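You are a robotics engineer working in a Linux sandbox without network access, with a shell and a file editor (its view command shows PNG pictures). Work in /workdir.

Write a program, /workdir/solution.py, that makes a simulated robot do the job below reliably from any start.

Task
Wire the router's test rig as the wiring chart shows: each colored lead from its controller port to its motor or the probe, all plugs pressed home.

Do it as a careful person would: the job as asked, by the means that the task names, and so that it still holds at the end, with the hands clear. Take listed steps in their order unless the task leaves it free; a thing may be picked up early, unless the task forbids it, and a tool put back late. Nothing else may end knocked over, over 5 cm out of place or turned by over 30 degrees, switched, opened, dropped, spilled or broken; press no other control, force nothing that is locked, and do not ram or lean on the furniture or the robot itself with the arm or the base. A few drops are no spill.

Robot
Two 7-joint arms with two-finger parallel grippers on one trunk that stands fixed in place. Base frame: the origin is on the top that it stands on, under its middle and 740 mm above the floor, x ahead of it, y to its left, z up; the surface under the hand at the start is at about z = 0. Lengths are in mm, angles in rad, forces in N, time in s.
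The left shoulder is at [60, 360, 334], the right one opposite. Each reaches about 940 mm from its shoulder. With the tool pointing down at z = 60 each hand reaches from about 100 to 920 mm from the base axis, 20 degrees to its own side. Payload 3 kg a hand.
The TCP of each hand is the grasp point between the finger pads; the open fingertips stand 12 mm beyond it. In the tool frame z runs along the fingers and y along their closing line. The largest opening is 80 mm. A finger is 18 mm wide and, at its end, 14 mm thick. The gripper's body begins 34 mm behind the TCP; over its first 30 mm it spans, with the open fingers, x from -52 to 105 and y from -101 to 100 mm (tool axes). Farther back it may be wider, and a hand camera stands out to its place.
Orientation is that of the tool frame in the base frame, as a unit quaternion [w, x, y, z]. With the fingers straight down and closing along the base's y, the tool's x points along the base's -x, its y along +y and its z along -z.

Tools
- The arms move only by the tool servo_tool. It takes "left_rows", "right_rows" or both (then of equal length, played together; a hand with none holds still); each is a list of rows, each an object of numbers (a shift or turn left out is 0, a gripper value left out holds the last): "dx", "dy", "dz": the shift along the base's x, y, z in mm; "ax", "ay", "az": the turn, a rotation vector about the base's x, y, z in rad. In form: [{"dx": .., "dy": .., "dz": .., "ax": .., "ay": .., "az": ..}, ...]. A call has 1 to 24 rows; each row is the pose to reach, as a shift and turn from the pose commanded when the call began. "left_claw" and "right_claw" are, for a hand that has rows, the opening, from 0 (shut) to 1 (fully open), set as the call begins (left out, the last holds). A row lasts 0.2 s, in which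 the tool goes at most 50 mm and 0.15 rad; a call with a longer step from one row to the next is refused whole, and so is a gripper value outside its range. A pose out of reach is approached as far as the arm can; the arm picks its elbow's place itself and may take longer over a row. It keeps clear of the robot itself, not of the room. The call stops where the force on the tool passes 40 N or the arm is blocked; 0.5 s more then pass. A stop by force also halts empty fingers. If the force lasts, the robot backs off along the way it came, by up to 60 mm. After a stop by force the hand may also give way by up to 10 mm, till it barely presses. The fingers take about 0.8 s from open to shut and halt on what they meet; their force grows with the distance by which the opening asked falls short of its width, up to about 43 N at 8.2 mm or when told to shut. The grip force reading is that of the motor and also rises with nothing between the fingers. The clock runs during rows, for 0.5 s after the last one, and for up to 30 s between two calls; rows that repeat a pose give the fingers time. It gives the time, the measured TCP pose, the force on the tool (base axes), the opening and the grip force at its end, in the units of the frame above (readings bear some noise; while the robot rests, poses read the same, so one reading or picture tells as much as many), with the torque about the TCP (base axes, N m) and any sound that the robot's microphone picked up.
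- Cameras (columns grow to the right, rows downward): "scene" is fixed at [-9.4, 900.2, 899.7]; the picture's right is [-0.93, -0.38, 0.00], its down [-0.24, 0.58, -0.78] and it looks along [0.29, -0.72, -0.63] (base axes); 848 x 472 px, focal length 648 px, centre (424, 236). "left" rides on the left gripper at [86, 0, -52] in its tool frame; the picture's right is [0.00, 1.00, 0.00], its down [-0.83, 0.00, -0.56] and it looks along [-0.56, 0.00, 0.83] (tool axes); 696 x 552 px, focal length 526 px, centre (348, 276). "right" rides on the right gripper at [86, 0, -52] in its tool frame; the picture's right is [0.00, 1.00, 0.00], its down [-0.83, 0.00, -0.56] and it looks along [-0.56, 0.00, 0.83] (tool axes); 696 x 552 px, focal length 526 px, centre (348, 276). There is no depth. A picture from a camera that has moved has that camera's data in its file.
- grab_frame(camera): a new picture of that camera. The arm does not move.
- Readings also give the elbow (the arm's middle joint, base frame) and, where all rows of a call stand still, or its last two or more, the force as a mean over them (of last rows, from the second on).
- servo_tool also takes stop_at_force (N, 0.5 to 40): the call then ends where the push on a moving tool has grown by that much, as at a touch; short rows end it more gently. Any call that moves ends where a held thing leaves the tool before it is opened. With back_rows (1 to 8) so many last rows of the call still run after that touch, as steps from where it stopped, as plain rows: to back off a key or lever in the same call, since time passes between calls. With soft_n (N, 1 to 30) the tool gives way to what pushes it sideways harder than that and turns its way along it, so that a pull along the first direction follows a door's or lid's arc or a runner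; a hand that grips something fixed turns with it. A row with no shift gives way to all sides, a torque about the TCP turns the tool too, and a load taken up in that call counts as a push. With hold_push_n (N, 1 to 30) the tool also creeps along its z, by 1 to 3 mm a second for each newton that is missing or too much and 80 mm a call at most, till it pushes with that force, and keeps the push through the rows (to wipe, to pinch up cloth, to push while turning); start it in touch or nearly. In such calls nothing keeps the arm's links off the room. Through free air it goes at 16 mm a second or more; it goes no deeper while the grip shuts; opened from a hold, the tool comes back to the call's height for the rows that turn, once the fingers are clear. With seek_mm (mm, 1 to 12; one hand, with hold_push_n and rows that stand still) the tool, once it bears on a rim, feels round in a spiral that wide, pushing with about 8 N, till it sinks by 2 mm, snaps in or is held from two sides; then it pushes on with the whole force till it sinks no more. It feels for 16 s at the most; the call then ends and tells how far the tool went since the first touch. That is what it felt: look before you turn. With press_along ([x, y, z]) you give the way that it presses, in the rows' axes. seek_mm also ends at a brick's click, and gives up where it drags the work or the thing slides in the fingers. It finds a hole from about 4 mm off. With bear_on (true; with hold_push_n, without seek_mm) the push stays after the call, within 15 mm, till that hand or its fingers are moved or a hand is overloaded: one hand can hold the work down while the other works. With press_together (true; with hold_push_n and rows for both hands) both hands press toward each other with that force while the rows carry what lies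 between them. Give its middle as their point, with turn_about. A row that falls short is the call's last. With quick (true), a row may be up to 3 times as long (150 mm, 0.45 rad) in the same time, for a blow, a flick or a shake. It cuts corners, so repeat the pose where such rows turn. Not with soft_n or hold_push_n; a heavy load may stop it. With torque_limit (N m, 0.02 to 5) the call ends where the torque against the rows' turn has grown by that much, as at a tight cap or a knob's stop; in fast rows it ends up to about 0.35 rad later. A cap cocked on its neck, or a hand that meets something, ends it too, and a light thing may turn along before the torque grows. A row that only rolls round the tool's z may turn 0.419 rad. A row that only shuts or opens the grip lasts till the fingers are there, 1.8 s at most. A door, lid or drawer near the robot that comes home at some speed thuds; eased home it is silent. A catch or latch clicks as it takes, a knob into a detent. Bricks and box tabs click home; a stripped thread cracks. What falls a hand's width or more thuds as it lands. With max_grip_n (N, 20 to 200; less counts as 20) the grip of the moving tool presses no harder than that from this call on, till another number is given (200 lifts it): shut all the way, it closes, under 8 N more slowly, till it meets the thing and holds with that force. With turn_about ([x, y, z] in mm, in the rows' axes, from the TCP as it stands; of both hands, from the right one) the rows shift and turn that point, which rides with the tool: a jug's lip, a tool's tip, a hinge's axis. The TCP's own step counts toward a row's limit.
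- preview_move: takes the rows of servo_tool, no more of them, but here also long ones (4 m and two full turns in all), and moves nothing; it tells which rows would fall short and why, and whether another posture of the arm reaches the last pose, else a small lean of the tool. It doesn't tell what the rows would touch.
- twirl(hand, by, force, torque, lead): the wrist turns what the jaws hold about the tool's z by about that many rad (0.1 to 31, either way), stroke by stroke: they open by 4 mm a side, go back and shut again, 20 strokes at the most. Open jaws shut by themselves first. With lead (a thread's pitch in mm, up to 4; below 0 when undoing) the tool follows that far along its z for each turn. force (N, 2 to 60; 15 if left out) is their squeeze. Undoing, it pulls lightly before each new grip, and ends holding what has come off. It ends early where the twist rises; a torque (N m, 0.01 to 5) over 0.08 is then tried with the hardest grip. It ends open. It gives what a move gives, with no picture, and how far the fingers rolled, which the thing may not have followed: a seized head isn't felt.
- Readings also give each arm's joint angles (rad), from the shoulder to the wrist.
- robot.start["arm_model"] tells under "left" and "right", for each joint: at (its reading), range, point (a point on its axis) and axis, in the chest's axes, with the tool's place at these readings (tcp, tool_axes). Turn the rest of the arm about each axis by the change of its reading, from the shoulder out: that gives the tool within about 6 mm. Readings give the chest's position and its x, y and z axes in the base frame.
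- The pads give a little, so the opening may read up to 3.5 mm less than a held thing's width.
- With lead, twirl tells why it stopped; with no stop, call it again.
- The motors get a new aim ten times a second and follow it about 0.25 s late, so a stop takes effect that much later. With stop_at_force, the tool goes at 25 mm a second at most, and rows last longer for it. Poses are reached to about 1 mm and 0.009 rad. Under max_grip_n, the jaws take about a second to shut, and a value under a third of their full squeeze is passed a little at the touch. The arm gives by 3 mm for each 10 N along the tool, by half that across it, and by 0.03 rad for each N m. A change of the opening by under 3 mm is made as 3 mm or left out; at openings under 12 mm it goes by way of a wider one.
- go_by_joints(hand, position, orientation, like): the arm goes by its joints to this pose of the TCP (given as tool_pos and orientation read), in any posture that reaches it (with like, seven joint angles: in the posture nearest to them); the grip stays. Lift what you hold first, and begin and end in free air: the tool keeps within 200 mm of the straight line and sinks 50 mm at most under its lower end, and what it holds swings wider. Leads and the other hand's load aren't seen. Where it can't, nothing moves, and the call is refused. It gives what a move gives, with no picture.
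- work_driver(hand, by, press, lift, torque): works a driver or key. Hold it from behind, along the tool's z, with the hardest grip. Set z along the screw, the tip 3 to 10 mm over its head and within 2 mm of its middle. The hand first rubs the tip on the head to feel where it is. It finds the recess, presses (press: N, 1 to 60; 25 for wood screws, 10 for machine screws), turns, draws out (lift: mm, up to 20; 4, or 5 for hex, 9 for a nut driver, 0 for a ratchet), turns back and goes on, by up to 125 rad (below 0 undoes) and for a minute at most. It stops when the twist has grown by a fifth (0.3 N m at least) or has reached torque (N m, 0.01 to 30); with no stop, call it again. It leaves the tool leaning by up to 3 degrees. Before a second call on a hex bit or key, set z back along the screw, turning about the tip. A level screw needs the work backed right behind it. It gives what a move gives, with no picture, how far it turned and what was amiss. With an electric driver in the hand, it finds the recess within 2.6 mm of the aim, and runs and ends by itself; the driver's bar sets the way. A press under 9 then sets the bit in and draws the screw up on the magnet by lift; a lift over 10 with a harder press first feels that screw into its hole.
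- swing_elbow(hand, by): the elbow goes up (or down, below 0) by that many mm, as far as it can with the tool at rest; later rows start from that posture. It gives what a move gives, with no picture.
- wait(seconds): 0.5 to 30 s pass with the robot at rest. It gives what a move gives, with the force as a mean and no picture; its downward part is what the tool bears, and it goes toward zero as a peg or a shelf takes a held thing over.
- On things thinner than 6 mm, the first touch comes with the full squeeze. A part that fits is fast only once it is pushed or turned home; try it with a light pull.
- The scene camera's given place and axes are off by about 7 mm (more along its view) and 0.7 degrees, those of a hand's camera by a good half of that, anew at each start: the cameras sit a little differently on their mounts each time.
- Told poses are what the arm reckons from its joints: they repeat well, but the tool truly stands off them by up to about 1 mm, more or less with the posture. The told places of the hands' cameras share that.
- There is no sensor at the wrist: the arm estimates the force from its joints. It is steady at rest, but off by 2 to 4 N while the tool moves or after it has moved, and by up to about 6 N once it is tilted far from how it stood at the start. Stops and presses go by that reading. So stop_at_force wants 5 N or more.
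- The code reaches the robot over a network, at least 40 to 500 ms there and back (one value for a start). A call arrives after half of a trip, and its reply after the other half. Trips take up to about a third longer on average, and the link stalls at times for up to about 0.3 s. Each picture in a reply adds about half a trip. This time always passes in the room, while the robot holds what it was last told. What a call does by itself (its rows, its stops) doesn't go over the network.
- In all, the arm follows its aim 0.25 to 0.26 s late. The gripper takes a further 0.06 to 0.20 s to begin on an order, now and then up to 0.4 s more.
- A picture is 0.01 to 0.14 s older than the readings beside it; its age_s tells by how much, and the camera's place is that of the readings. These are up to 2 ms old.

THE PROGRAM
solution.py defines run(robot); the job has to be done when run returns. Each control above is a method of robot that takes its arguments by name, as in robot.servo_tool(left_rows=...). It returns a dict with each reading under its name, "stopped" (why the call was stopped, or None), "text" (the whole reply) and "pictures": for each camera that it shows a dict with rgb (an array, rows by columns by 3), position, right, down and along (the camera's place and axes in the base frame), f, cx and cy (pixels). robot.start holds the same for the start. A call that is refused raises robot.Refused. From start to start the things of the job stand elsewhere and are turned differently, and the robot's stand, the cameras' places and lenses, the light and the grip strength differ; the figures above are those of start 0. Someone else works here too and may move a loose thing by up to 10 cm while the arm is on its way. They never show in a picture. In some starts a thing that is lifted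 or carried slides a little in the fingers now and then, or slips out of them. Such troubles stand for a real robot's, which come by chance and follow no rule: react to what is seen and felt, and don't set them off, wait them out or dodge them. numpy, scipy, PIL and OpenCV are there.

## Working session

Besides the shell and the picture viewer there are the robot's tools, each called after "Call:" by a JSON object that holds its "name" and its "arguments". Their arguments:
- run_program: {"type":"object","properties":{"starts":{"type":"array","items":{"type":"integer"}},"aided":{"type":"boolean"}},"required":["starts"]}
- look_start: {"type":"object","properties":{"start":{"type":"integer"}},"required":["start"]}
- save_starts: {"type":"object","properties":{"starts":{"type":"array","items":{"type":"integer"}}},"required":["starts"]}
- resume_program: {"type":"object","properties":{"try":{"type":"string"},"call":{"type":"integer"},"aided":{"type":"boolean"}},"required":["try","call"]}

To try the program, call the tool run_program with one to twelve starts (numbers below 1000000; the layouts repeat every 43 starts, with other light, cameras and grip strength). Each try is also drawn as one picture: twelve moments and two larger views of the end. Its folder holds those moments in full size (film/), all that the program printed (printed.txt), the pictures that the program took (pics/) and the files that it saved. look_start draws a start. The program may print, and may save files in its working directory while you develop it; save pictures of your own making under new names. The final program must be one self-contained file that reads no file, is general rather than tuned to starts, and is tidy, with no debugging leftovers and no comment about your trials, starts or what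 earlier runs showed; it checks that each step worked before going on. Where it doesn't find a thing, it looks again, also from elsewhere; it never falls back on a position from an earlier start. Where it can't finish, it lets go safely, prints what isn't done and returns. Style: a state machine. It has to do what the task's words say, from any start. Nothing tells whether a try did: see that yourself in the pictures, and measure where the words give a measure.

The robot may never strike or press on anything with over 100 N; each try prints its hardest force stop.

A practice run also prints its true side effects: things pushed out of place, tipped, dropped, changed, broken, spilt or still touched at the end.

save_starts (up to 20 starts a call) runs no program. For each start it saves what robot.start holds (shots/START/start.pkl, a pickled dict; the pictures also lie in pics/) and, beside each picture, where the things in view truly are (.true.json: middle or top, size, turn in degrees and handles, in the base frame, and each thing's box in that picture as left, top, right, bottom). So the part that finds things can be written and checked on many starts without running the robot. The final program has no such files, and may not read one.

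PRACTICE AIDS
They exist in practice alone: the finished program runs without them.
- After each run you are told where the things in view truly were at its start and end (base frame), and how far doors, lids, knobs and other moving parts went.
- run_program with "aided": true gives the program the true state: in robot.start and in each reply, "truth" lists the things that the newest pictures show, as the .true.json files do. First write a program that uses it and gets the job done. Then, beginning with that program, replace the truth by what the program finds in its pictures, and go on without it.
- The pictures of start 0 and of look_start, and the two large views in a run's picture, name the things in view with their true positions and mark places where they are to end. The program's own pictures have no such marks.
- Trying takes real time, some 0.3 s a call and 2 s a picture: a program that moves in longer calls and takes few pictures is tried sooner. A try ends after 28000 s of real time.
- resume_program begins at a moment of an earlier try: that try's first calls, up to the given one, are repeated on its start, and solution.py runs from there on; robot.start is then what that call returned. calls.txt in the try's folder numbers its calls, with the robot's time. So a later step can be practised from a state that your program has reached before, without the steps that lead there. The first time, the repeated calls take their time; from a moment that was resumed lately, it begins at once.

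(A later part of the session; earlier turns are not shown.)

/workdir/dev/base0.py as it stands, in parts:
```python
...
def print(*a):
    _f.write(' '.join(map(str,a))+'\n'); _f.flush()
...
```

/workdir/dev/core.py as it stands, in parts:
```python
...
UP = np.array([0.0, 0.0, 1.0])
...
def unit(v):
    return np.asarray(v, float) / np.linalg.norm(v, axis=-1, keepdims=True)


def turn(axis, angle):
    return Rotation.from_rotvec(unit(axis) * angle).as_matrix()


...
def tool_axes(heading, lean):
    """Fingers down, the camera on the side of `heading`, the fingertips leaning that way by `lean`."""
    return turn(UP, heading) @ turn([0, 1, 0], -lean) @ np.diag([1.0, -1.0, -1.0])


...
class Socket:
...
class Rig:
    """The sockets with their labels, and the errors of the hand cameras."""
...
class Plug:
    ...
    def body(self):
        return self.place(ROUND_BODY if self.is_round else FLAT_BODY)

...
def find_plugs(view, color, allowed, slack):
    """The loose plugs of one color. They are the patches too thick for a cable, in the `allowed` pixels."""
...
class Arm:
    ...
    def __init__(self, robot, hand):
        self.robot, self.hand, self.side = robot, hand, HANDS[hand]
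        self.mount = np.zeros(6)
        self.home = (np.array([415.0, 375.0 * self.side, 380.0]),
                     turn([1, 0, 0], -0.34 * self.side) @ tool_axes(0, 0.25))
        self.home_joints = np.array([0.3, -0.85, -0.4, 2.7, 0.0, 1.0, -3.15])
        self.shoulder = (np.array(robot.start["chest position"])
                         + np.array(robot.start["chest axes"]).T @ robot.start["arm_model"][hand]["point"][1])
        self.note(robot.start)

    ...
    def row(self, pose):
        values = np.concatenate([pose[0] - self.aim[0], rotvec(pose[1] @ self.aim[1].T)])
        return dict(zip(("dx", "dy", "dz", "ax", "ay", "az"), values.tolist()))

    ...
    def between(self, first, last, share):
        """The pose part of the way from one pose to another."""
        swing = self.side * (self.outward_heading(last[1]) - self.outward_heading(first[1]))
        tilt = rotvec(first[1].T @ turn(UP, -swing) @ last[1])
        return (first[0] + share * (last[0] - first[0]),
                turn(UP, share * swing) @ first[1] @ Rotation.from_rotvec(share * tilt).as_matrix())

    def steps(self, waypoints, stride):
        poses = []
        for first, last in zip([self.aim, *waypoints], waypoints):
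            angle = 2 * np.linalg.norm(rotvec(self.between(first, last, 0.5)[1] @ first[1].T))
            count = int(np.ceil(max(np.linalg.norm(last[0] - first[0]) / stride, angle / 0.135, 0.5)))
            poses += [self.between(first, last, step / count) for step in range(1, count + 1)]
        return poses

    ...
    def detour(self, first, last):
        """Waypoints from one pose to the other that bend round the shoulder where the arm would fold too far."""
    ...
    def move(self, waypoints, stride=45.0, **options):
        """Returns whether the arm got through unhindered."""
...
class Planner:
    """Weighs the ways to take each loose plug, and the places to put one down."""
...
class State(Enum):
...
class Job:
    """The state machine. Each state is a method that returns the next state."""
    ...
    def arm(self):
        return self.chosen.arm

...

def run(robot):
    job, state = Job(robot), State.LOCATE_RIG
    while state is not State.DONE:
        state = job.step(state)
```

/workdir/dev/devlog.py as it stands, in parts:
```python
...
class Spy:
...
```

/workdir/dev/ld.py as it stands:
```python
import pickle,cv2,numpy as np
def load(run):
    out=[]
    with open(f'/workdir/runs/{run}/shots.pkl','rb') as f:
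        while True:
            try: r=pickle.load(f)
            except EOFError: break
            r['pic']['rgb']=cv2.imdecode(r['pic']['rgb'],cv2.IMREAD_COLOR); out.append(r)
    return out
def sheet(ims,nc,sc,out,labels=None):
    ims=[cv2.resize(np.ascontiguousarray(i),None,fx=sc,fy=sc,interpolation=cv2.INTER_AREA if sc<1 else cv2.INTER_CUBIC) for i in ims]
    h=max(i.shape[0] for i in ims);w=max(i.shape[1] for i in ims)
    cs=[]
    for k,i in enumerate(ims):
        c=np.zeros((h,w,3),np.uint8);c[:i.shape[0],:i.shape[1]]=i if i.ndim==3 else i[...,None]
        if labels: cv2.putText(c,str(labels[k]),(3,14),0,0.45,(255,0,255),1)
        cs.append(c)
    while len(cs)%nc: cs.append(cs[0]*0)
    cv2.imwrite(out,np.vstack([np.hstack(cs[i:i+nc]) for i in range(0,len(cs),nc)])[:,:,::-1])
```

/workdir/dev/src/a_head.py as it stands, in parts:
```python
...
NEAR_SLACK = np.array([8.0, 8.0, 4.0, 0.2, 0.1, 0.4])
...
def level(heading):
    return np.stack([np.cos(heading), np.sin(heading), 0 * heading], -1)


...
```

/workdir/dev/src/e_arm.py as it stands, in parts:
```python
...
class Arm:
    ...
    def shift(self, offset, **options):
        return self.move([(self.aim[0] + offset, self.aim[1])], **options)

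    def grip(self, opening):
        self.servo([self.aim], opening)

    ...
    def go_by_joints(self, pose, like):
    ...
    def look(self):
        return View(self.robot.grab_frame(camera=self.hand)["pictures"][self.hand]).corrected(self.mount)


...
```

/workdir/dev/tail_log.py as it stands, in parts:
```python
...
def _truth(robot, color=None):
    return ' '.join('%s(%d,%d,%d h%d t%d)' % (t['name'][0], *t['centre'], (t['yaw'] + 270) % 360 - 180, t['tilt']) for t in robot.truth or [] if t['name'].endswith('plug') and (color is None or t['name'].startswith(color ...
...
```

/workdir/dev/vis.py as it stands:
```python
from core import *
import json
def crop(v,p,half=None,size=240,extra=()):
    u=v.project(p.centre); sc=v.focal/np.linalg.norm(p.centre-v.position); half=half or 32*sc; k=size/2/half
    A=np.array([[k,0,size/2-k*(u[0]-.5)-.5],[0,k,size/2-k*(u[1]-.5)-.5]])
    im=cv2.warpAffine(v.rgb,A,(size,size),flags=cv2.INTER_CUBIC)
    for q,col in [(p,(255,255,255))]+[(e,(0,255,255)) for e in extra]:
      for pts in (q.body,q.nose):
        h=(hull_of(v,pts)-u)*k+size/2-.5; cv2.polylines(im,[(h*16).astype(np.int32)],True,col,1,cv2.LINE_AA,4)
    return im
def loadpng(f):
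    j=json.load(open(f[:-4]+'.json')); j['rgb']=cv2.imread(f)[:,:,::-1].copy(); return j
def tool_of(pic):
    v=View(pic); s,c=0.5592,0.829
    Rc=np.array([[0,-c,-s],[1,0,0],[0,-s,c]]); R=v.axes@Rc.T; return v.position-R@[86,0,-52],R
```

```bash
cd /workdir/dev; python3 - <<'E'
from ld import *
R={r['n']:r for r in load('014_start34')}
print([ (n,r['tag'][:3]) for n,r in R.items() if 170<n<250])
ns=[174,220,231,233,240,242]
sheet([R[n]['pic']['rgb'] for n in ns],3,0.7,'g.png',ns)
E
```

```text
[(171, 'SEA'), (174, 'INS'), (180, 'SUR'), (181, 'SUR'), (183, 'SEA'), (184, 'SEA'), (187, 'INS'), (195, 'SUR'), (196, 'SUR'), (198, 'SEA'), (199, 'SEA'), (202, 'INS'), (207, 'MEA'), (213, 'SUR'), (214, 'SUR'), (216, 'SEA'), (217, 'SEA'), (220, 'INS'), (230, 'SUR'), (231, 'SUR'), (233, 'INS'), (239, 'SUR'), (240, 'SUR'), (242, 'INS'), (244, 'SUR'), (245, 'SUR'), (247, 'SEA'), (248, 'SEA')]
```

View /workdir/dev/g.png

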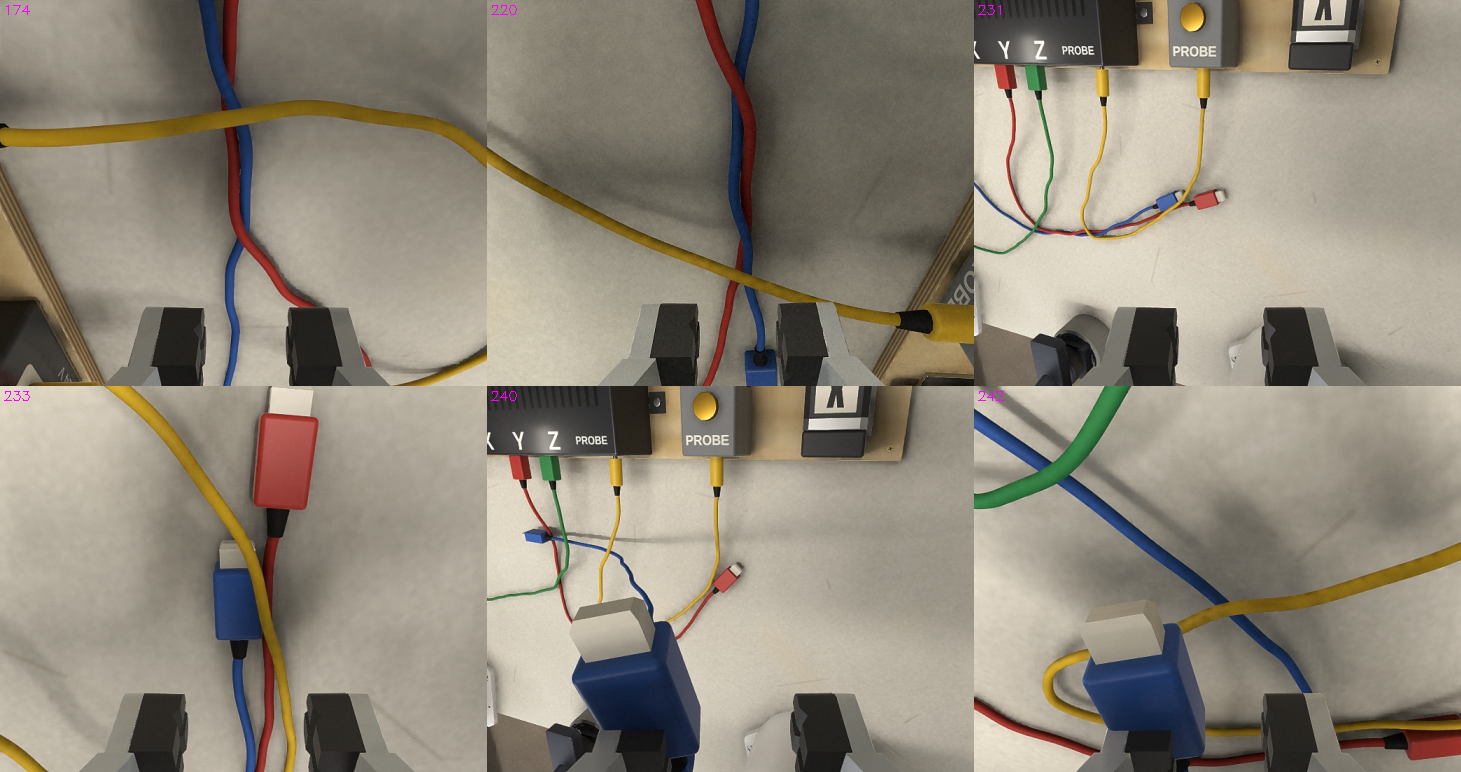

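```bash
cd /workdir/dev; cat > exp.sh <<'E'
#!/bin/bash
# exp.sh RUN body.py : solution.py = core + logging + rig of RUN + body (defines exp(robot, job))
cd /workdir; cat dev/src/*.py > dev/core.py
python3 - "$1" <<'P' > /tmp/embed.py
import pickle,sys,numpy as np
run=sys.argv[1]; r=pickle.load(open(f'/workdir/runs/{run}/rig.pkl','rb'))
s=pickle.load(open('/workdir/shots/0/start.pkl','rb'))
print('_RIG=',repr(pickle.dumps(r))); print('_MODEL=',repr(pickle.dumps(s['arm_model'])))
print('''
def make_job(robot):
    robot.start.setdefault('arm_model', _pk.loads(_MODEL))
    job = Job(robot); rig = Rig.__new__(Rig); rig.__dict__.update(_pk.loads(_RIG))
    rig.sockets = [Socket(*s) for s in rig.sockets]; job.rig = rig; job.planner = Planner(job.arms, rig)
    for a in job.arms: a.mount = rig.mounts[a.hand]
    return job
''')
P
cat dev/core.py dev/devlog.py dev/tail_log.py /tmp/embed.py dev/$2 > solution.py; python3 -m py_compile solution.py && echo built
E
chmod +x exp.sh
python3 - <<'E'
s=open('tail_log.py').read()
s=s.replace('''def run(robot):
    import traceback
    robot = Spy(robot); job, state = Job(robot), State.LOCATE_RIG; trail = []; fail = job.failure
''','''def run(robot):
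    robot = Spy(robot); drive(robot, Job(robot), State.LOCATE_RIG)
def drive(robot, job, state):
    import traceback
    trail = ['']; fail = job.failure
''')
open('tail_log.py','w').write(s)
E
cat > x1.py <<'E'
def run(robot):
    robot = Spy(robot); job = make_job(robot); arm = job.arms[1]
    def pv(name, way):
        r = robot.r.preview_move(right_rows=[arm.row(p) for p in way]); print(name, r['text'][:330])
    lifted = np.array([*arm.position[:2], 80.]), arm.axes
    above = np.array([401., -5, 80]), tool_axes(0, .2)
    way = [lifted, *arm.detour(lifted, above)]
    print([p[0].round() for p in way])
    pv('orig', way)
    pv('steps', arm.steps(way, 30)[:24])
    def det(first, last, least, z):
        way = []
        for share in (0.25, 0.5, 0.75):
            position, axes = arm.between(first, last, share); position = np.array([*position[:2], z])
            span, out = arm.span((position, axes)); lack = max(0, least - span); o = unit(out * [1, 1, 0])
            tilt = min(lack / 207, 0.4)
            way.append((position + (lack - 207 * tilt) * o, turn(np.cross(UP, o), tilt) @ axes))
        return way + [last]
    for least in (240, 280, 320):
        way = [lifted, *det(lifted, above, least, 125)]; pv(str(least), way)
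    way = [lifted, *det(lifted, above, 280, 125)]
    for p in way:
        arm.move([p], stride=30); print(p[0].round(), arm.joints.round(1), arm.reply['stopped'])
E
./exp.sh 014_start0 x1.py; sed -n 60,64p ../runs/014_start0/calls.txt | cut -c1-200
```

```text
built
60 109.3 s servo_tool
61 111.3 s servo_tool
62 112.9 s servo_tool
63 116.0 s servo_tool
64 120.9 s servo_tool
```

Call:
{"name": "resume_program", "arguments": {"try": "014_start0", "call": 62, "aided": true}}

```text
start 0: the program ran to its end; ended at 124 s after 10 calls; force stops 0; side effects: rig green lead b is still touched; picture: runs/015_start0/film.png
truly, at the start (base frame, mm): green lead middle [246.0, -100.0, 3.0]; green plug middle [225.0, 205.0, 8.0], turned 5.0 degrees; yellow lead middle [260.0, -52.0, 4.0]; yellow plug middle [249.0, 248.0, 7.0], turned 14.0 degrees; red lead middle [407.0, -161.0, 4.0]; red plug middle [332.0, 123.0, 8.0], turned -3.0 degrees; red plug middle [441.0, -448.0, 8.0], turned 163.0 degrees; blue lead middle [415.0, -55.0, 3.0]; blue plug middle [454.0, 250.0, 8.0], turned -6.0 degrees; blue plug middle [387.0, -359.0, 8.0], turned -176.0 degrees; wiring chart middle [718.0, -137.0, 133.0], turned -88.0 degrees; calculator middle [680.0, 530.0, 10.0], turned -102.0 degrees
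truly, at the end (base frame, mm): green lead middle [283.0, -80.0, 13.0]; green plug middle [268.0, 79.0, 10.0], turned 149.0 degrees; green plug middle [403.0, -6.0, 71.0], turned -90.0 degrees; yellow lead middle [259.0, -52.0, 4.0]; yellow plug middle [250.0, 249.0, 8.0], turned 14.0 degrees; yellow plug middle [181.0, -343.0, 8.0], turned 160.0 degrees; red lead middle [400.0, -159.0, 12.0]; red plug middle [458.0, 48.0, 47.0], turned -90.0 degrees; blue lead middle [415.0, -55.0, 3.0]; blue plug middle [454.0, 250.0, 8.0], turned -6.0 degrees; blue plug middle [387.0, -359.0, 8.0], turned -176.0 degrees; wiring chart middle [718.0, -137.0, 133.0], turned -88.0 degrees
[array([ 325., -552.,   80.]), array([ 370., -417.,   80.]), array([ 363., -278.,   80.]), array([ 382., -142.,   80.]), array([401.,  -5.,  80.])]
orig every row is in reach
steps every row is in reach
240 every row is in reach
280 every row is in reach
320 every row is in reach
[ 325. -552.   80.] [-1.2  0.   0.4  2.9 -1.2  0.1 -1.3] None
[ 365. -417.  125.] [-0.7 -0.2  0.6  2.8 -0.1  0.7 -2.1] None
[ 363. -278.  125.] [-0.4 -0.2  0.8  2.8 -0.1  0.7 -2. ] None
[ 382. -142.  125.] [-0.4 -0.1  1.   2.8 -0.4  0.3 -1.8] None
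[401.  -5.  80.] [-0.1  0.5  0.8  2.4 -1.2  0.5 -1.4] None
```

```bash
cd /workdir/dev; cat > x2.py <<'E'
def run(robot):
    robot = Spy(robot); job = make_job(robot); arm = job.arms[0]
    p0, axes = arm.position, arm.axes
    def show():
        arm.move([(np.array([*p0[:2], 85.]), axes)]); v = arm.look(); print(_truth(robot, 'green')); return v
    side = axes[:, 1] * WAY
    arm.move([(p0 + 6 * side, axes), (p0 + 30 * side + 10 * UP, axes)], stride=4)
    print(arm.force)
    v = show(); robot.wait(seconds=3); show()
WAY = 1
E
./exp.sh 014_start0 x2.py
```

```text
built
```

Call:
{"name": "resume_program", "arguments": {"try": "014_start0", "call": 186, "aided": true}}

```text
start 0: the program ran to its end; ended at 402 s after 6 calls; force stops 1, the hardest at 40 N; side effects: none; picture: runs/016_start0/film.png
truly, at the start (base frame, mm): green lead middle [246.0, -100.0, 3.0]; green plug middle [225.0, 205.0, 8.0], turned 5.0 degrees; yellow lead middle [260.0, -52.0, 4.0]; yellow plug middle [249.0, 248.0, 7.0], turned 14.0 degrees; red lead middle [407.0, -161.0, 4.0]; red plug middle [332.0, 123.0, 8.0], turned -3.0 degrees; red plug middle [441.0, -448.0, 8.0], turned 163.0 degrees; blue lead middle [415.0, -55.0, 3.0]; blue plug middle [454.0, 250.0, 8.0], turned -6.0 degrees; blue plug middle [387.0, -359.0, 8.0], turned -176.0 degrees; wiring chart middle [718.0, -137.0, 133.0], turned -88.0 degrees; calculator middle [680.0, 530.0, 10.0], turned -102.0 degrees
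truly, at the end (base frame, mm): green lead middle [297.0, -60.0, 18.0]; green plug middle [264.0, 48.0, 10.0], turned 69.0 degrees; green plug middle [458.0, -4.0, 46.0], turned -89.0 degrees; yellow lead middle [222.0, -213.0, 16.0]; yellow plug middle [458.0, -108.0, 47.0], turned -89.0 degrees; yellow plug middle [166.0, -470.0, 8.0], turned -168.0 degrees; red lead middle [375.0, -150.0, 14.0]; red plug middle [458.0, 48.0, 47.0], turned -90.0 degrees; red plug middle [447.0, -436.0, 8.0], turned -164.0 degrees; blue lead middle [383.0, 4.0, 21.0]; blue plug middle [458.0, 180.0, 46.0], turned 90.0 degrees; blue plug middle [458.0, -56.0, 46.0], turned -89.0 degrees
[-0.5  0.7 -0.1]
g(264,48,10 h159 t90) g(458,-4,46 h1 t89)
g(264,48,10 h159 t90) g(458,-4,46 h1 t89)
```

```bash
cd /workdir/dev; sed -i 's/^WAY = 1/WAY = -1/' x2.py; ./exp.sh 014_start0 x2.py
```

```text
built
```

Call:
{"name": "resume_program", "arguments": {"try": "014_start0", "call": 186, "aided": true}}

```text
start 0: the program ran to its end; ended at 402 s after 6 calls; force stops 0; side effects: none; picture: runs/017_start0/film.png
truly, at the start (base frame, mm): green lead middle [246.0, -100.0, 3.0]; green plug middle [225.0, 205.0, 8.0], turned 5.0 degrees; yellow lead middle [260.0, -52.0, 4.0]; yellow plug middle [249.0, 248.0, 7.0], turned 14.0 degrees; red lead middle [407.0, -161.0, 4.0]; red plug middle [332.0, 123.0, 8.0], turned -3.0 degrees; red plug middle [441.0, -448.0, 8.0], turned 163.0 degrees; blue lead middle [415.0, -55.0, 3.0]; blue plug middle [454.0, 250.0, 8.0], turned -6.0 degrees; blue plug middle [387.0, -359.0, 8.0], turned -176.0 degrees; wiring chart middle [718.0, -137.0, 133.0], turned -88.0 degrees; calculator middle [680.0, 530.0, 10.0],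 turned -102.0 degrees
truly, at the end (base frame, mm): green lead middle [294.0, -59.0, 18.0]; green plug middle [221.0, 66.0, 10.0], turned 63.0 degrees; green plug middle [458.0, -4.0, 46.0], turned -89.0 degrees; yellow lead middle [222.0, -213.0, 16.0]; yellow plug middle [458.0, -108.0, 47.0], turned -89.0 degrees; yellow plug middle [166.0, -470.0, 8.0], turned -168.0 degrees; red lead middle [375.0, -150.0, 14.0]; red plug middle [458.0, 48.0, 47.0], turned -90.0 degrees; red plug middle [447.0, -436.0, 8.0], turned -164.0 degrees; blue lead middle [383.0, 4.0, 21.0]; blue plug middle [458.0, 180.0, 46.0], turned 90.0 degrees; blue plug middle [458.0, -56.0, 46.0], turned -89.0 degrees
[-0.4 -0.1 -0.1]
g(221,66,10 h153 t90) g(458,-4,46 h1 t89)
g(221,66,10 h153 t90) g(458,-4,46 h1 t89)
```

```bash
cd /workdir/dev; grep -h -B3 "passed its limit" ../runs/014_start0/log.txt | cut -c1-250; cat > x3.py <<'E'
def run(robot):
    robot = Spy(robot); job = make_job(robot); arm = job.arms[0]
    arm.shift(70 * UP); arm.look()
    def green():
        t = [t for t in robot.truth if t['name'] == 'green plug' and t['centre'][2] < 30][0]; return t
    t = green(); print({k: v for k, v in t.items()})
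    c = np.array(t['centre'], float); h = np.radians(68)
    for l0, l1 in LEANS:
        heading = h - np.pi / 2
        a0 = tool_axes(heading, l0); p0 = c - 8 * level(heading) * np.sign(l0) + 18 * UP
        if l0 < 0: p0 = c + 8 * level(heading) + 18 * UP
        arm.move([(p0 + 60 * UP, a0), (p0 + 12 * UP, a0)], opening=41)
        arm.move([(p0, a0)], stride=2.7, stop_at_force=6); arm.grip(0); print('w', arm.width, arm.position)
        held = (c - arm.position) @ arm.axes; a1 = tool_axes(heading, l1)
        goal = np.array([*c[:2], 9.]) - a1 @ held
        arm.move([(arm.position + 15 * UP, a0), (goal + 15 * UP, a1)], stride=10)
        arm.move([(goal, a1)], stride=3, stop_at_force=6); arm.look(); print('down', arm.position, arm.width, arm.reply['stopped'], _truth(robot, 'green'))
        arm.grip(41); arm.look(); print('open', _truth(robot, 'green'))
        arm.move([(arm.position + 60 * UP, a1), (c + 80 * UP, tool_axes(h, .2))]); arm.look(); print('up', _truth(robot, 'green'))
LEANS = [(-0.4, 0.7)]
E
./exp.sh 014_start0 x3.py
```

```text
== RELEASE call 149
   #150 servo t=321.9 l n=1 [455.6, -108.4, 54.7] F [-1.1, 0.8, 1.4] w 26.8 j [-1.8, -0.7, 2.7, 2.0, 0.4, 0.5, -2.4]   
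== SURVEY call 150
   #151 servo t=323.2 l n=16 [463.9, -108.7, 86.8] F [0.1, 0.7, 1.8] w 26.8 j [-1.7, -0.6, 2.6, 2.0, 0.4, 0.5, -2.5]  stopped in row 3 (left hand): the force on the tool passed its limit at 40 N (the readings are from after the  
built
```

Call:
{"name": "resume_program", "arguments": {"try": "014_start0", "call": 186, "aided": true}}

```text
start 0: the program ran to its end; ended at 409 s after 12 calls; force stops 0; side effects: none; picture: runs/018_start0/film.png
truly, at the start (base frame, mm): green lead middle [246.0, -100.0, 3.0]; green plug middle [225.0, 205.0, 8.0], turned 5.0 degrees; yellow lead middle [260.0, -52.0, 4.0]; yellow plug middle [249.0, 248.0, 7.0], turned 14.0 degrees; red lead middle [407.0, -161.0, 4.0]; red plug middle [332.0, 123.0, 8.0], turned -3.0 degrees; red plug middle [441.0, -448.0, 8.0], turned 163.0 degrees; blue lead middle [415.0, -55.0, 3.0]; blue plug middle [454.0, 250.0, 8.0], turned -6.0 degrees; blue plug middle [387.0, -359.0, 8.0], turned -176.0 degrees; wiring chart middle [718.0, -137.0, 133.0], turned -88.0 degrees; calculator middle [680.0, 530.0, 10.0], turned -102.0 degrees
truly, at the end (base frame, mm): green lead middle [293.0, -63.0, 17.0]; green plug middle [238.0, 60.0, 10.0], turned 91.0 degrees; green plug middle [458.0, -4.0, 46.0], turned -89.0 degrees; yellow lead middle [222.0, -213.0, 16.0]; yellow plug middle [458.0, -108.0, 47.0], turned -90.0 degrees; yellow plug middle [166.0, -470.0, 8.0], turned -168.0 degrees; red lead middle [375.0, -150.0, 15.0]; red plug middle [458.0, 48.0, 47.0], turned -90.0 degrees; red plug middle [447.0, -436.0, 8.0], turned -164.0 degrees; blue lead middle [383.0, 4.0, 21.0]; blue plug middle [458.0, 180.0, 46.0], turned 90.0 degrees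; blue plug middle [458.0, -56.0, 46.0], turned -89.0 degrees
{'name': 'green plug', 'centre': [241.0, 60.0, 10.0], 'size': [20.0, 15.0, 54.0], 'yaw': 60.0, 'tilt': 90, 'foot_top_z': [0.0, 20.0]}
w 30.7 [248.6  56.5  28.3]
down [236.2  59.7  40. ] 30.7 None g(240,57,20 h69 t91) g(458,-4,46 h1 t89)
open g(238,60,10 h-179 t90) g(458,-4,46 h1 t89)
up g(238,60,10 h-179 t90) g(458,-4,46 h1 t89)
```

```bash
cd /workdir/dev; grep "#" ../runs/018_start0/log.txt | cut -c1-330; python3 - <<'E'
from ld import *
R=load('018_start0')
sheet([r['pic']['rgb'] for r in R],4,0.5,'g.png',[r['n'] for r in R])
E
```

```text
   #1 servo t=393.5 l n=2 [241.1, 54.9, 85.9] F [0.8, -1.6, 2.0] w 32.2 j [-0.7, -0.2, 1.9, 2.8, 0.2, 0.5, -0.9]   
   #2 pic left
   #3 servo t=397.7 l n=15 [248.6, 56.3, 39.9] F [-1.8, -0.2, 2.2] w 41.1 j [-1.4, -0.4, 2.5, 2.6, 0.7, 0.8, -3.2]   
   #4 servo t=399.5 l n=5 [248.6, 56.6, 28.1] F [-2.2, -0.5, 3.8] w 41.1 j [-1.4, -0.4, 2.5, 2.5, 0.8, 0.8, -3.2] {'stop_at_force': 6}  
   #5 servo t=400.8 l n=1 [248.6, 56.5, 28.3] F [-1.3, -0.8, 3.3] w 30.7 j [-1.4, -0.4, 2.5, 2.5, 0.8, 0.8, -3.2]   
   #6 servo t=403.2 l n=11 [238.3, 59.6, 42.3] F [-0.3, 0.5, 0.5] w 30.7 j [-1.4, -0.4, 2.8, 2.7, 1.5, -0.1, -3.6]   {'left hand out of reach, approached as far as the arm can': 'row 8 (row 8: joint 3, 7 at its end (1 is at the shoulder); short by 4.0 mm and 0.122 rad)'}
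   #7 servo t=405.5 l n=7 [236.2, 59.7, 40.0] F [-1.4, 1.2, 0.2] w 30.7 j [-0.5, -0.8, 2.1, 2.7, 1.9, 0.4, -3.6] {'stop_at_force': 6}  {'left hand out of reach, approached as far as the arm can': "row 2 (row 2: the arm would meet the robot's body; short by 3.0 mm and 0.07 rad)"}
   #8 pic left
   #9 servo t=407.1 l n=1 [236.7, 59.9, 39.8] F [-0.9, 1.3, 0.2] w 40.6 j [-0.5, -0.8, 2.1, 2.7, 1.9, 0.4, -3.6]   
   #10 pic left
   #11 servo t=408.5 l n=17 [236.7, 59.9, 39.8] F [-0.8, 1.2, 0.1] w 40.6 j [-0.5, -0.8, 2.1, 2.7, 1.9, 0.4, -3.6]   {'left hand out of reach, approached as far as the arm can': "row 1 (row 1: the arm would meet the robot's body; short by 15.0 mm and 0.105 rad)"}
   #12 pic left
```

View /workdir/dev/g.png

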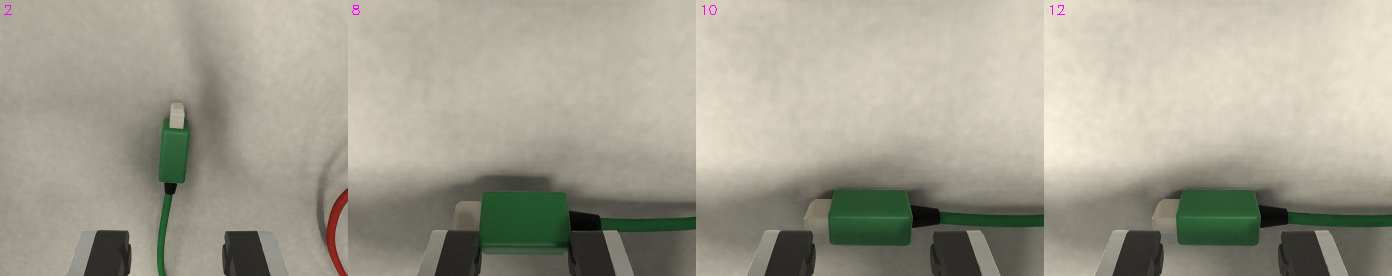

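```bash
cd /workdir/dev; cat > x3.py <<'E'
def run(robot):
    robot = Spy(robot); job = make_job(robot); arm = job.arms[0]
    def green():
        return [t for t in robot.truth if t['name'] == 'green plug' and t['centre'][2] < 40][0]
    arm.grip(0)
    arm.move([(arm.position + 20 * UP, arm.axes), (np.array([295., 130, 36]), tool_axes(0.5, .2)), (np.array([295., 130, 18]), tool_axes(0.5, .2))], stride=15)
    arm.grip(32); arm.shift(70 * UP); v = arm.look(); print(_truth(robot, 'green'))
    for way in WAYS:
        c = np.array(green()['centre'], float)
        if c[2] < 9: break
        P = find_plugs(v, 'green', np.ones_like(v.any_color), NEAR_SLACK); P = min(P, key=lambda p: np.linalg.norm(p.centre - c)); h = P.heading; print('h', np.degrees(h))
        heading = h + way * np.pi / 2; l0, l1 = -0.55, 0.9
        a0 = tool_axes(heading, l0); p0 = c + 9 * level(heading) + 16 * UP
        arm.move([(p0 + 60 * UP, a0), (p0 + 12 * UP, a0)], opening=41)
        arm.move([(p0, a0)], stride=2.7, stop_at_force=6); arm.grip(0); print('w', arm.width, arm.position)
        held = (c - arm.position) @ arm.axes; a1 = tool_axes(heading, l1)
        goal = np.array([*c[:2], 8.]) - a1 @ held
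        arm.move([(arm.position + 15 * UP, a0), (goal + 15 * UP, a1)], stride=10)
        arm.move([(goal, a1)], stride=3, stop_at_force=6); st = arm.hindered; arm.look(); print('down', arm.position, arm.width, st, _truth(robot, 'green'))
        arm.grip(41); arm.look(); print('open', _truth(robot, 'green'))
        arm.move([(arm.position + 60 * UP, a1), (c + 80 * UP, tool_axes(h, .2))]); v = arm.look(); print('up', _truth(robot, 'green'))
WAYS = [1, -1]
E
./exp.sh 014_start0 x3.py
```

```text
built
```

Call:
{"name": "resume_program", "arguments": {"try": "014_start0", "call": 186, "aided": true}}

```text
start 0: the program ran to its end; ended at 420 s after 15 calls; force stops 0; side effects: none; picture: runs/019_start0/film.png
truly, at the start (base frame, mm): green lead middle [246.0, -100.0, 3.0]; green plug middle [225.0, 205.0, 8.0], turned 5.0 degrees; yellow lead middle [260.0, -52.0, 4.0]; yellow plug middle [249.0, 248.0, 7.0], turned 14.0 degrees; red lead middle [407.0, -161.0, 4.0]; red plug middle [332.0, 123.0, 8.0], turned -3.0 degrees; red plug middle [441.0, -448.0, 8.0], turned 163.0 degrees; blue lead middle [415.0, -55.0, 3.0]; blue plug middle [454.0, 250.0, 8.0], turned -6.0 degrees; blue plug middle [387.0, -359.0, 8.0], turned -176.0 degrees; wiring chart middle [718.0, -137.0, 133.0], turned -88.0 degrees; calculator middle [680.0, 530.0, 10.0], turned -102.0 degrees
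truly, at the end (base frame, mm): green lead middle [285.0, -4.0, 15.0]; green plug middle [288.0, 146.0, 8.0], turned 129.0 degrees; green plug middle [458.0, -4.0, 46.0], turned -89.0 degrees; yellow lead middle [222.0, -213.0, 15.0]; yellow plug middle [458.0, -108.0, 47.0], turned -89.0 degrees; yellow plug middle [166.0, -469.0, 8.0], turned -168.0 degrees; red lead middle [375.0, -150.0, 13.0]; red plug middle [458.0, 48.0, 47.0], turned -90.0 degrees; red plug middle [447.0, -436.0, 8.0], turned -164.0 degrees; blue lead middle [383.0, 4.0, 21.0]; blue plug middle [458.0, 180.0, 46.0], turned 90.0 degrees; blue plug middle [458.0, -56.0, 46.0], turned -89.0 degrees
g(297,138,10 h-171 t90) g(458,-4,46 h1 t89)
h 36.97086030355122
w 30.7 [292.1 145.7  26.9]
down [307.8 125.5  20.9] 30.7 True g(297,138,9 h-142 t89) g(458,-4,46 h1 t89)
open g(288,146,8 h-141 t91) g(458,-4,46 h1 t89)
up g(288,146,8 h-141 t91) g(458,-4,46 h1 t89)
```

```bash
cd /workdir/dev; cat > x2.py <<'E'
def run(robot):
    robot = Spy(robot); job = make_job(robot); arm = job.arms[0]
    def green():
        return [t for t in robot.truth if t['name'] == 'green plug' and t['centre'][2] < 40][0]
    arm.shift(70 * UP); v = arm.look()
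    for way in WAYS:
        c = np.array(green()['centre'], float)
        if c[2] < 9: break
        P = find_plugs(v, 'green', np.ones_like(v.any_color), NEAR_SLACK); P = min(P, key=lambda p: np.linalg.norm(p.centre - c)); h = P.heading
        axes = tool_axes(h, 0); side = level(h + way * np.pi / 2); p = np.array([*c[:2], 26.5])
        arm.move([(p + 30 * UP, axes), (p, axes)], stride=15, opening=32)
        arm.move([(p + 10 * side, axes), (p + 20 * side + 7 * UP, axes), (p + 30 * side + 7 * UP, axes)], stride=3)
        arm.move([(arm.position + 50 * UP, axes), (c + 80 * UP, tool_axes(h, .2))]); v = arm.look(); print(way, 'h', np.degrees(h), _truth(robot, 'green'))
WAYS = [-1, 1, -1, 1]
E
./exp.sh 014_start0 x2.py
```

```text
built
```

Call:
{"name": "resume_program", "arguments": {"try": "014_start0", "call": 186, "aided": true}}

```text
start 0: the program ran to its end; ended at 424 s after 18 calls; force stops 0; side effects: none; picture: runs/020_start0/film.png
truly, at the start (base frame, mm): green lead middle [246.0, -100.0, 3.0]; green plug middle [225.0, 205.0, 8.0], turned 5.0 degrees; yellow lead middle [260.0, -52.0, 4.0]; yellow plug middle [249.0, 248.0, 7.0], turned 14.0 degrees; red lead middle [407.0, -161.0, 4.0]; red plug middle [332.0, 123.0, 8.0], turned -3.0 degrees; red plug middle [441.0, -448.0, 8.0], turned 163.0 degrees; blue lead middle [415.0, -55.0, 3.0]; blue plug middle [454.0, 250.0, 8.0], turned -6.0 degrees; blue plug middle [387.0, -359.0, 8.0], turned -176.0 degrees; wiring chart middle [718.0, -137.0, 133.0], turned -88.0 degrees; calculator middle [680.0, 530.0, 10.0], turned -102.0 degrees
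truly, at the end (base frame, mm): green lead middle [292.0, -58.0, 18.0]; green plug middle [212.0, 69.0, 10.0], turned 82.0 degrees; green plug middle [458.0, -4.0, 46.0], turned -89.0 degrees; yellow lead middle [222.0, -213.0, 16.0]; yellow plug middle [458.0, -108.0, 47.0], turned -90.0 degrees; yellow plug middle [166.0, -470.0, 8.0], turned -168.0 degrees; red lead middle [375.0, -150.0, 14.0]; red plug middle [458.0, 48.0, 47.0], turned -90.0 degrees; red plug middle [447.0, -436.0, 8.0], turned -164.0 degrees; blue lead middle [383.0, 4.0, 21.0]; blue plug middle [458.0, 180.0, 46.0], turned 90.0 degrees; blue plug middle [458.0, -56.0, 46.0], turned -89.0 degrees
-1 h 72.22264638962228 g(233,63,10 h159 t90) g(458,-4,46 h1 t89)
1 h 65.08420842954962 g(224,66,10 h160 t90) g(458,-4,46 h1 t89)
-1 h 75.75423897407121 g(223,67,10 h174 t90) g(458,-4,46 h1 t89)
1 h 69.53007251131145 g(212,69,10 h172 t90) g(458,-4,46 h1 t89)
```

```bash
cd /workdir/dev; cat > x4.py <<'E'
def run(robot):
    robot = Spy(robot); job = make_job(robot); arm = job.arms[1]
    def unf(pose, least=290):
        position, axes = pose
        span, out = arm.span(pose); lack = max(0, least - span); o = unit(out * [1, 1, 0]); tilt = min(lack / 207, 0.4)
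        return position + (lack - 207 * tilt) * o, turn(np.cross(UP, o), tilt) @ axes
    def pv(name, way):
        r = robot.r.preview_move(right_rows=[arm.row(p) for p in way]); print(name, r['text'][:300])
    p, a = arm.position, arm.axes
    for least in (250, 290, 340):
      for z in (70, 125):
        up = np.array([*p[:2], 60.]), a; out = unf((np.array([385, p[1], z]), a), least)
        pv('%d %d' % (least, z), [up, out] + [unf(arm.between(out, arm.home, s), least) for s in (.25, .5, .75)] + [arm.home])
    up = np.array([*p[:2], 60.]), a; out = unf((np.array([385, p[1], 125]), a))
    for w in [up, out] + [unf(arm.between(out, arm.home, s)) for s in (.25, .5, .75)] + [arm.home]:
        ok = arm.move([w]); print(w[0].round(), ok, arm.joints.round(1))
        if not ok: print(arm.go_by_joints(arm.home, arm.home_joints)); break
E
./exp.sh 014_start22 x4.py
```

```text
built
```

Call:
{"name": "resume_program", "arguments": {"try": "014_start22", "call": 80, "aided": true}}

```text
start 22: the program ran to its end; ended at 138 s after 9 calls; force stops 0; side effects: none; picture: runs/021_start22/film.png
truly, at the start (base frame, mm): green lead middle [281.0, -144.0, 3.0]; green plug middle [258.0, 163.0, 8.0], turned 4.0 degrees; green plug middle [304.0, -451.0, 8.0], turned -176.0 degrees; yellow lead middle [407.0, 13.0, 5.0]; yellow plug middle [346.0, 313.0, 7.0], turned 9.0 degrees; yellow plug middle [452.0, -290.0, 7.0], turned -178.0 degrees; red lead middle [414.0, -73.0, 5.0]; red plug middle [459.0, 230.0, 8.0], turned -6.0 degrees; red plug middle [363.0, -373.0, 8.0], turned 177.0 degrees; blue lead middle [420.0, -67.0, 3.0]; blue plug middle [400.0, 239.0, 8.0], turned 1.0 degrees; blue plug middle [423.0, -373.0, 8.0], turned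 174.0 degrees; wiring chart middle [721.0, -68.0, 133.0], turned -93.0 degrees
truly, at the end (base frame, mm): green lead middle [231.0, 50.0, 12.0]; green plug middle [276.0, 222.0, 8.0], turned -56.0 degrees; green plug middle [458.0, -4.0, 47.0], turned -90.0 degrees; yellow lead middle [395.0, -105.0, 20.0]; yellow plug middle [458.0, -108.0, 46.0], turned -91.0 degrees; yellow plug middle [437.0, -302.0, 8.0], turned -14.0 degrees; red lead middle [410.0, -72.0, 6.0]; red plug middle [459.0, 232.0, 8.0], turned -5.0 degrees; red plug middle [363.0, -375.0, 8.0], turned 176.0 degrees; blue lead middle [399.0, -220.0, 7.0]; blue plug middle [417.0, 87.0, 8.0], turned 5.0 degrees; blue plug middle [351.0, -524.0, 9.0], turned 167.0 degrees
250 70 every row is in reach
250 125 right hand would fall short: row 3, 4, 5, 6 (row 3: joint 5, 6 at its end (1 is at the shoulder); short by 12.0 mm and 0.017 rad; another posture of the arm reaches the last pose)
290 70 every row is in reach
290 125 right hand would fall short: row 2, 3, 4, 5, 6 (row 2: joint 6 at its end (1 is at the shoulder); short by 13.0 mm and 0.052 rad; another posture of the arm reaches the last pose)
340 70 every row is in reach
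340 125 every row is in reach
[ 343. -522.   60.] True [-1.3  0.3  0.5  2.6 -2.5 -0.  -1.2]
[ 385. -522.  125.] False [-0.3  0.3 -0.3  2.3 -2.8 -0.6 -0.6]
True
```

```bash
cd /workdir/dev; cat t_held.py; python3 - <<'E'
from ld import *
R={r['n']:r for r in load('013_start19')}
ns=[120,141]
sheet([R[n]['pic']['rgb'][200:,120:580] for n in ns],2,1,'g.png',ns)
E
```

```text
from vis import *
from ld import *
import pickle,sys,glob,core
np.set_printoptions(precision=1,suppress=True,linewidth=160)
ims=[]
for run in sorted(glob.glob('../runs/'+sys.argv[1])):
    run=run.split('/')[-1]; M=pickle.load(open(f'../runs/{run}/mounts.pkl','rb'))
    for r in [r for r in load(run) if r['tag'] in ('CARRY','MEASURE')]:
        h=r['cam']; st=r['state']; p=np.array(st[h+'_tool_pos']); w,x,y,z=st[h+'_orientation']; R=Rotation.from_quat([x,y,z,w]).as_matrix(); v=View(r['pic']).corrected(M[h])
        q=min([t for t in r['truth'] if t['name'].endswith('plug')],key=lambda t:np.linalg.norm(t['centre']-p)); c=q['name'].split()[0]
        A=R@tool_axes(0,.2).T; g=Plug(c,p+A@[3,0,-8.5],A); o=''
        for hid in (p+box([-10,-20,-8],[10,20,13])@R.T,):
            f=fit_plug(v,g,HELD_SLACK,hid); T=Plug(c,np.array(q['centre'],float),turn(UP,np.radians(q['yaw']+90))@turn([0,1,0],np.radians(q['tilt']-90)))
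            o+=' | %s tip %s p%.2f s%.2f'%(f.centre-T.place([1,0,0]),f.place([26,0,0])-T.place([27,0,0]),-np.arcsin(f.axes[2,0]),f.score)
        print(run[4:],r['n'],c[0],q['tilt'],o); ims.append(crop(v,f,size=300))
sheet(ims[:12],6,1,'g.png')
```

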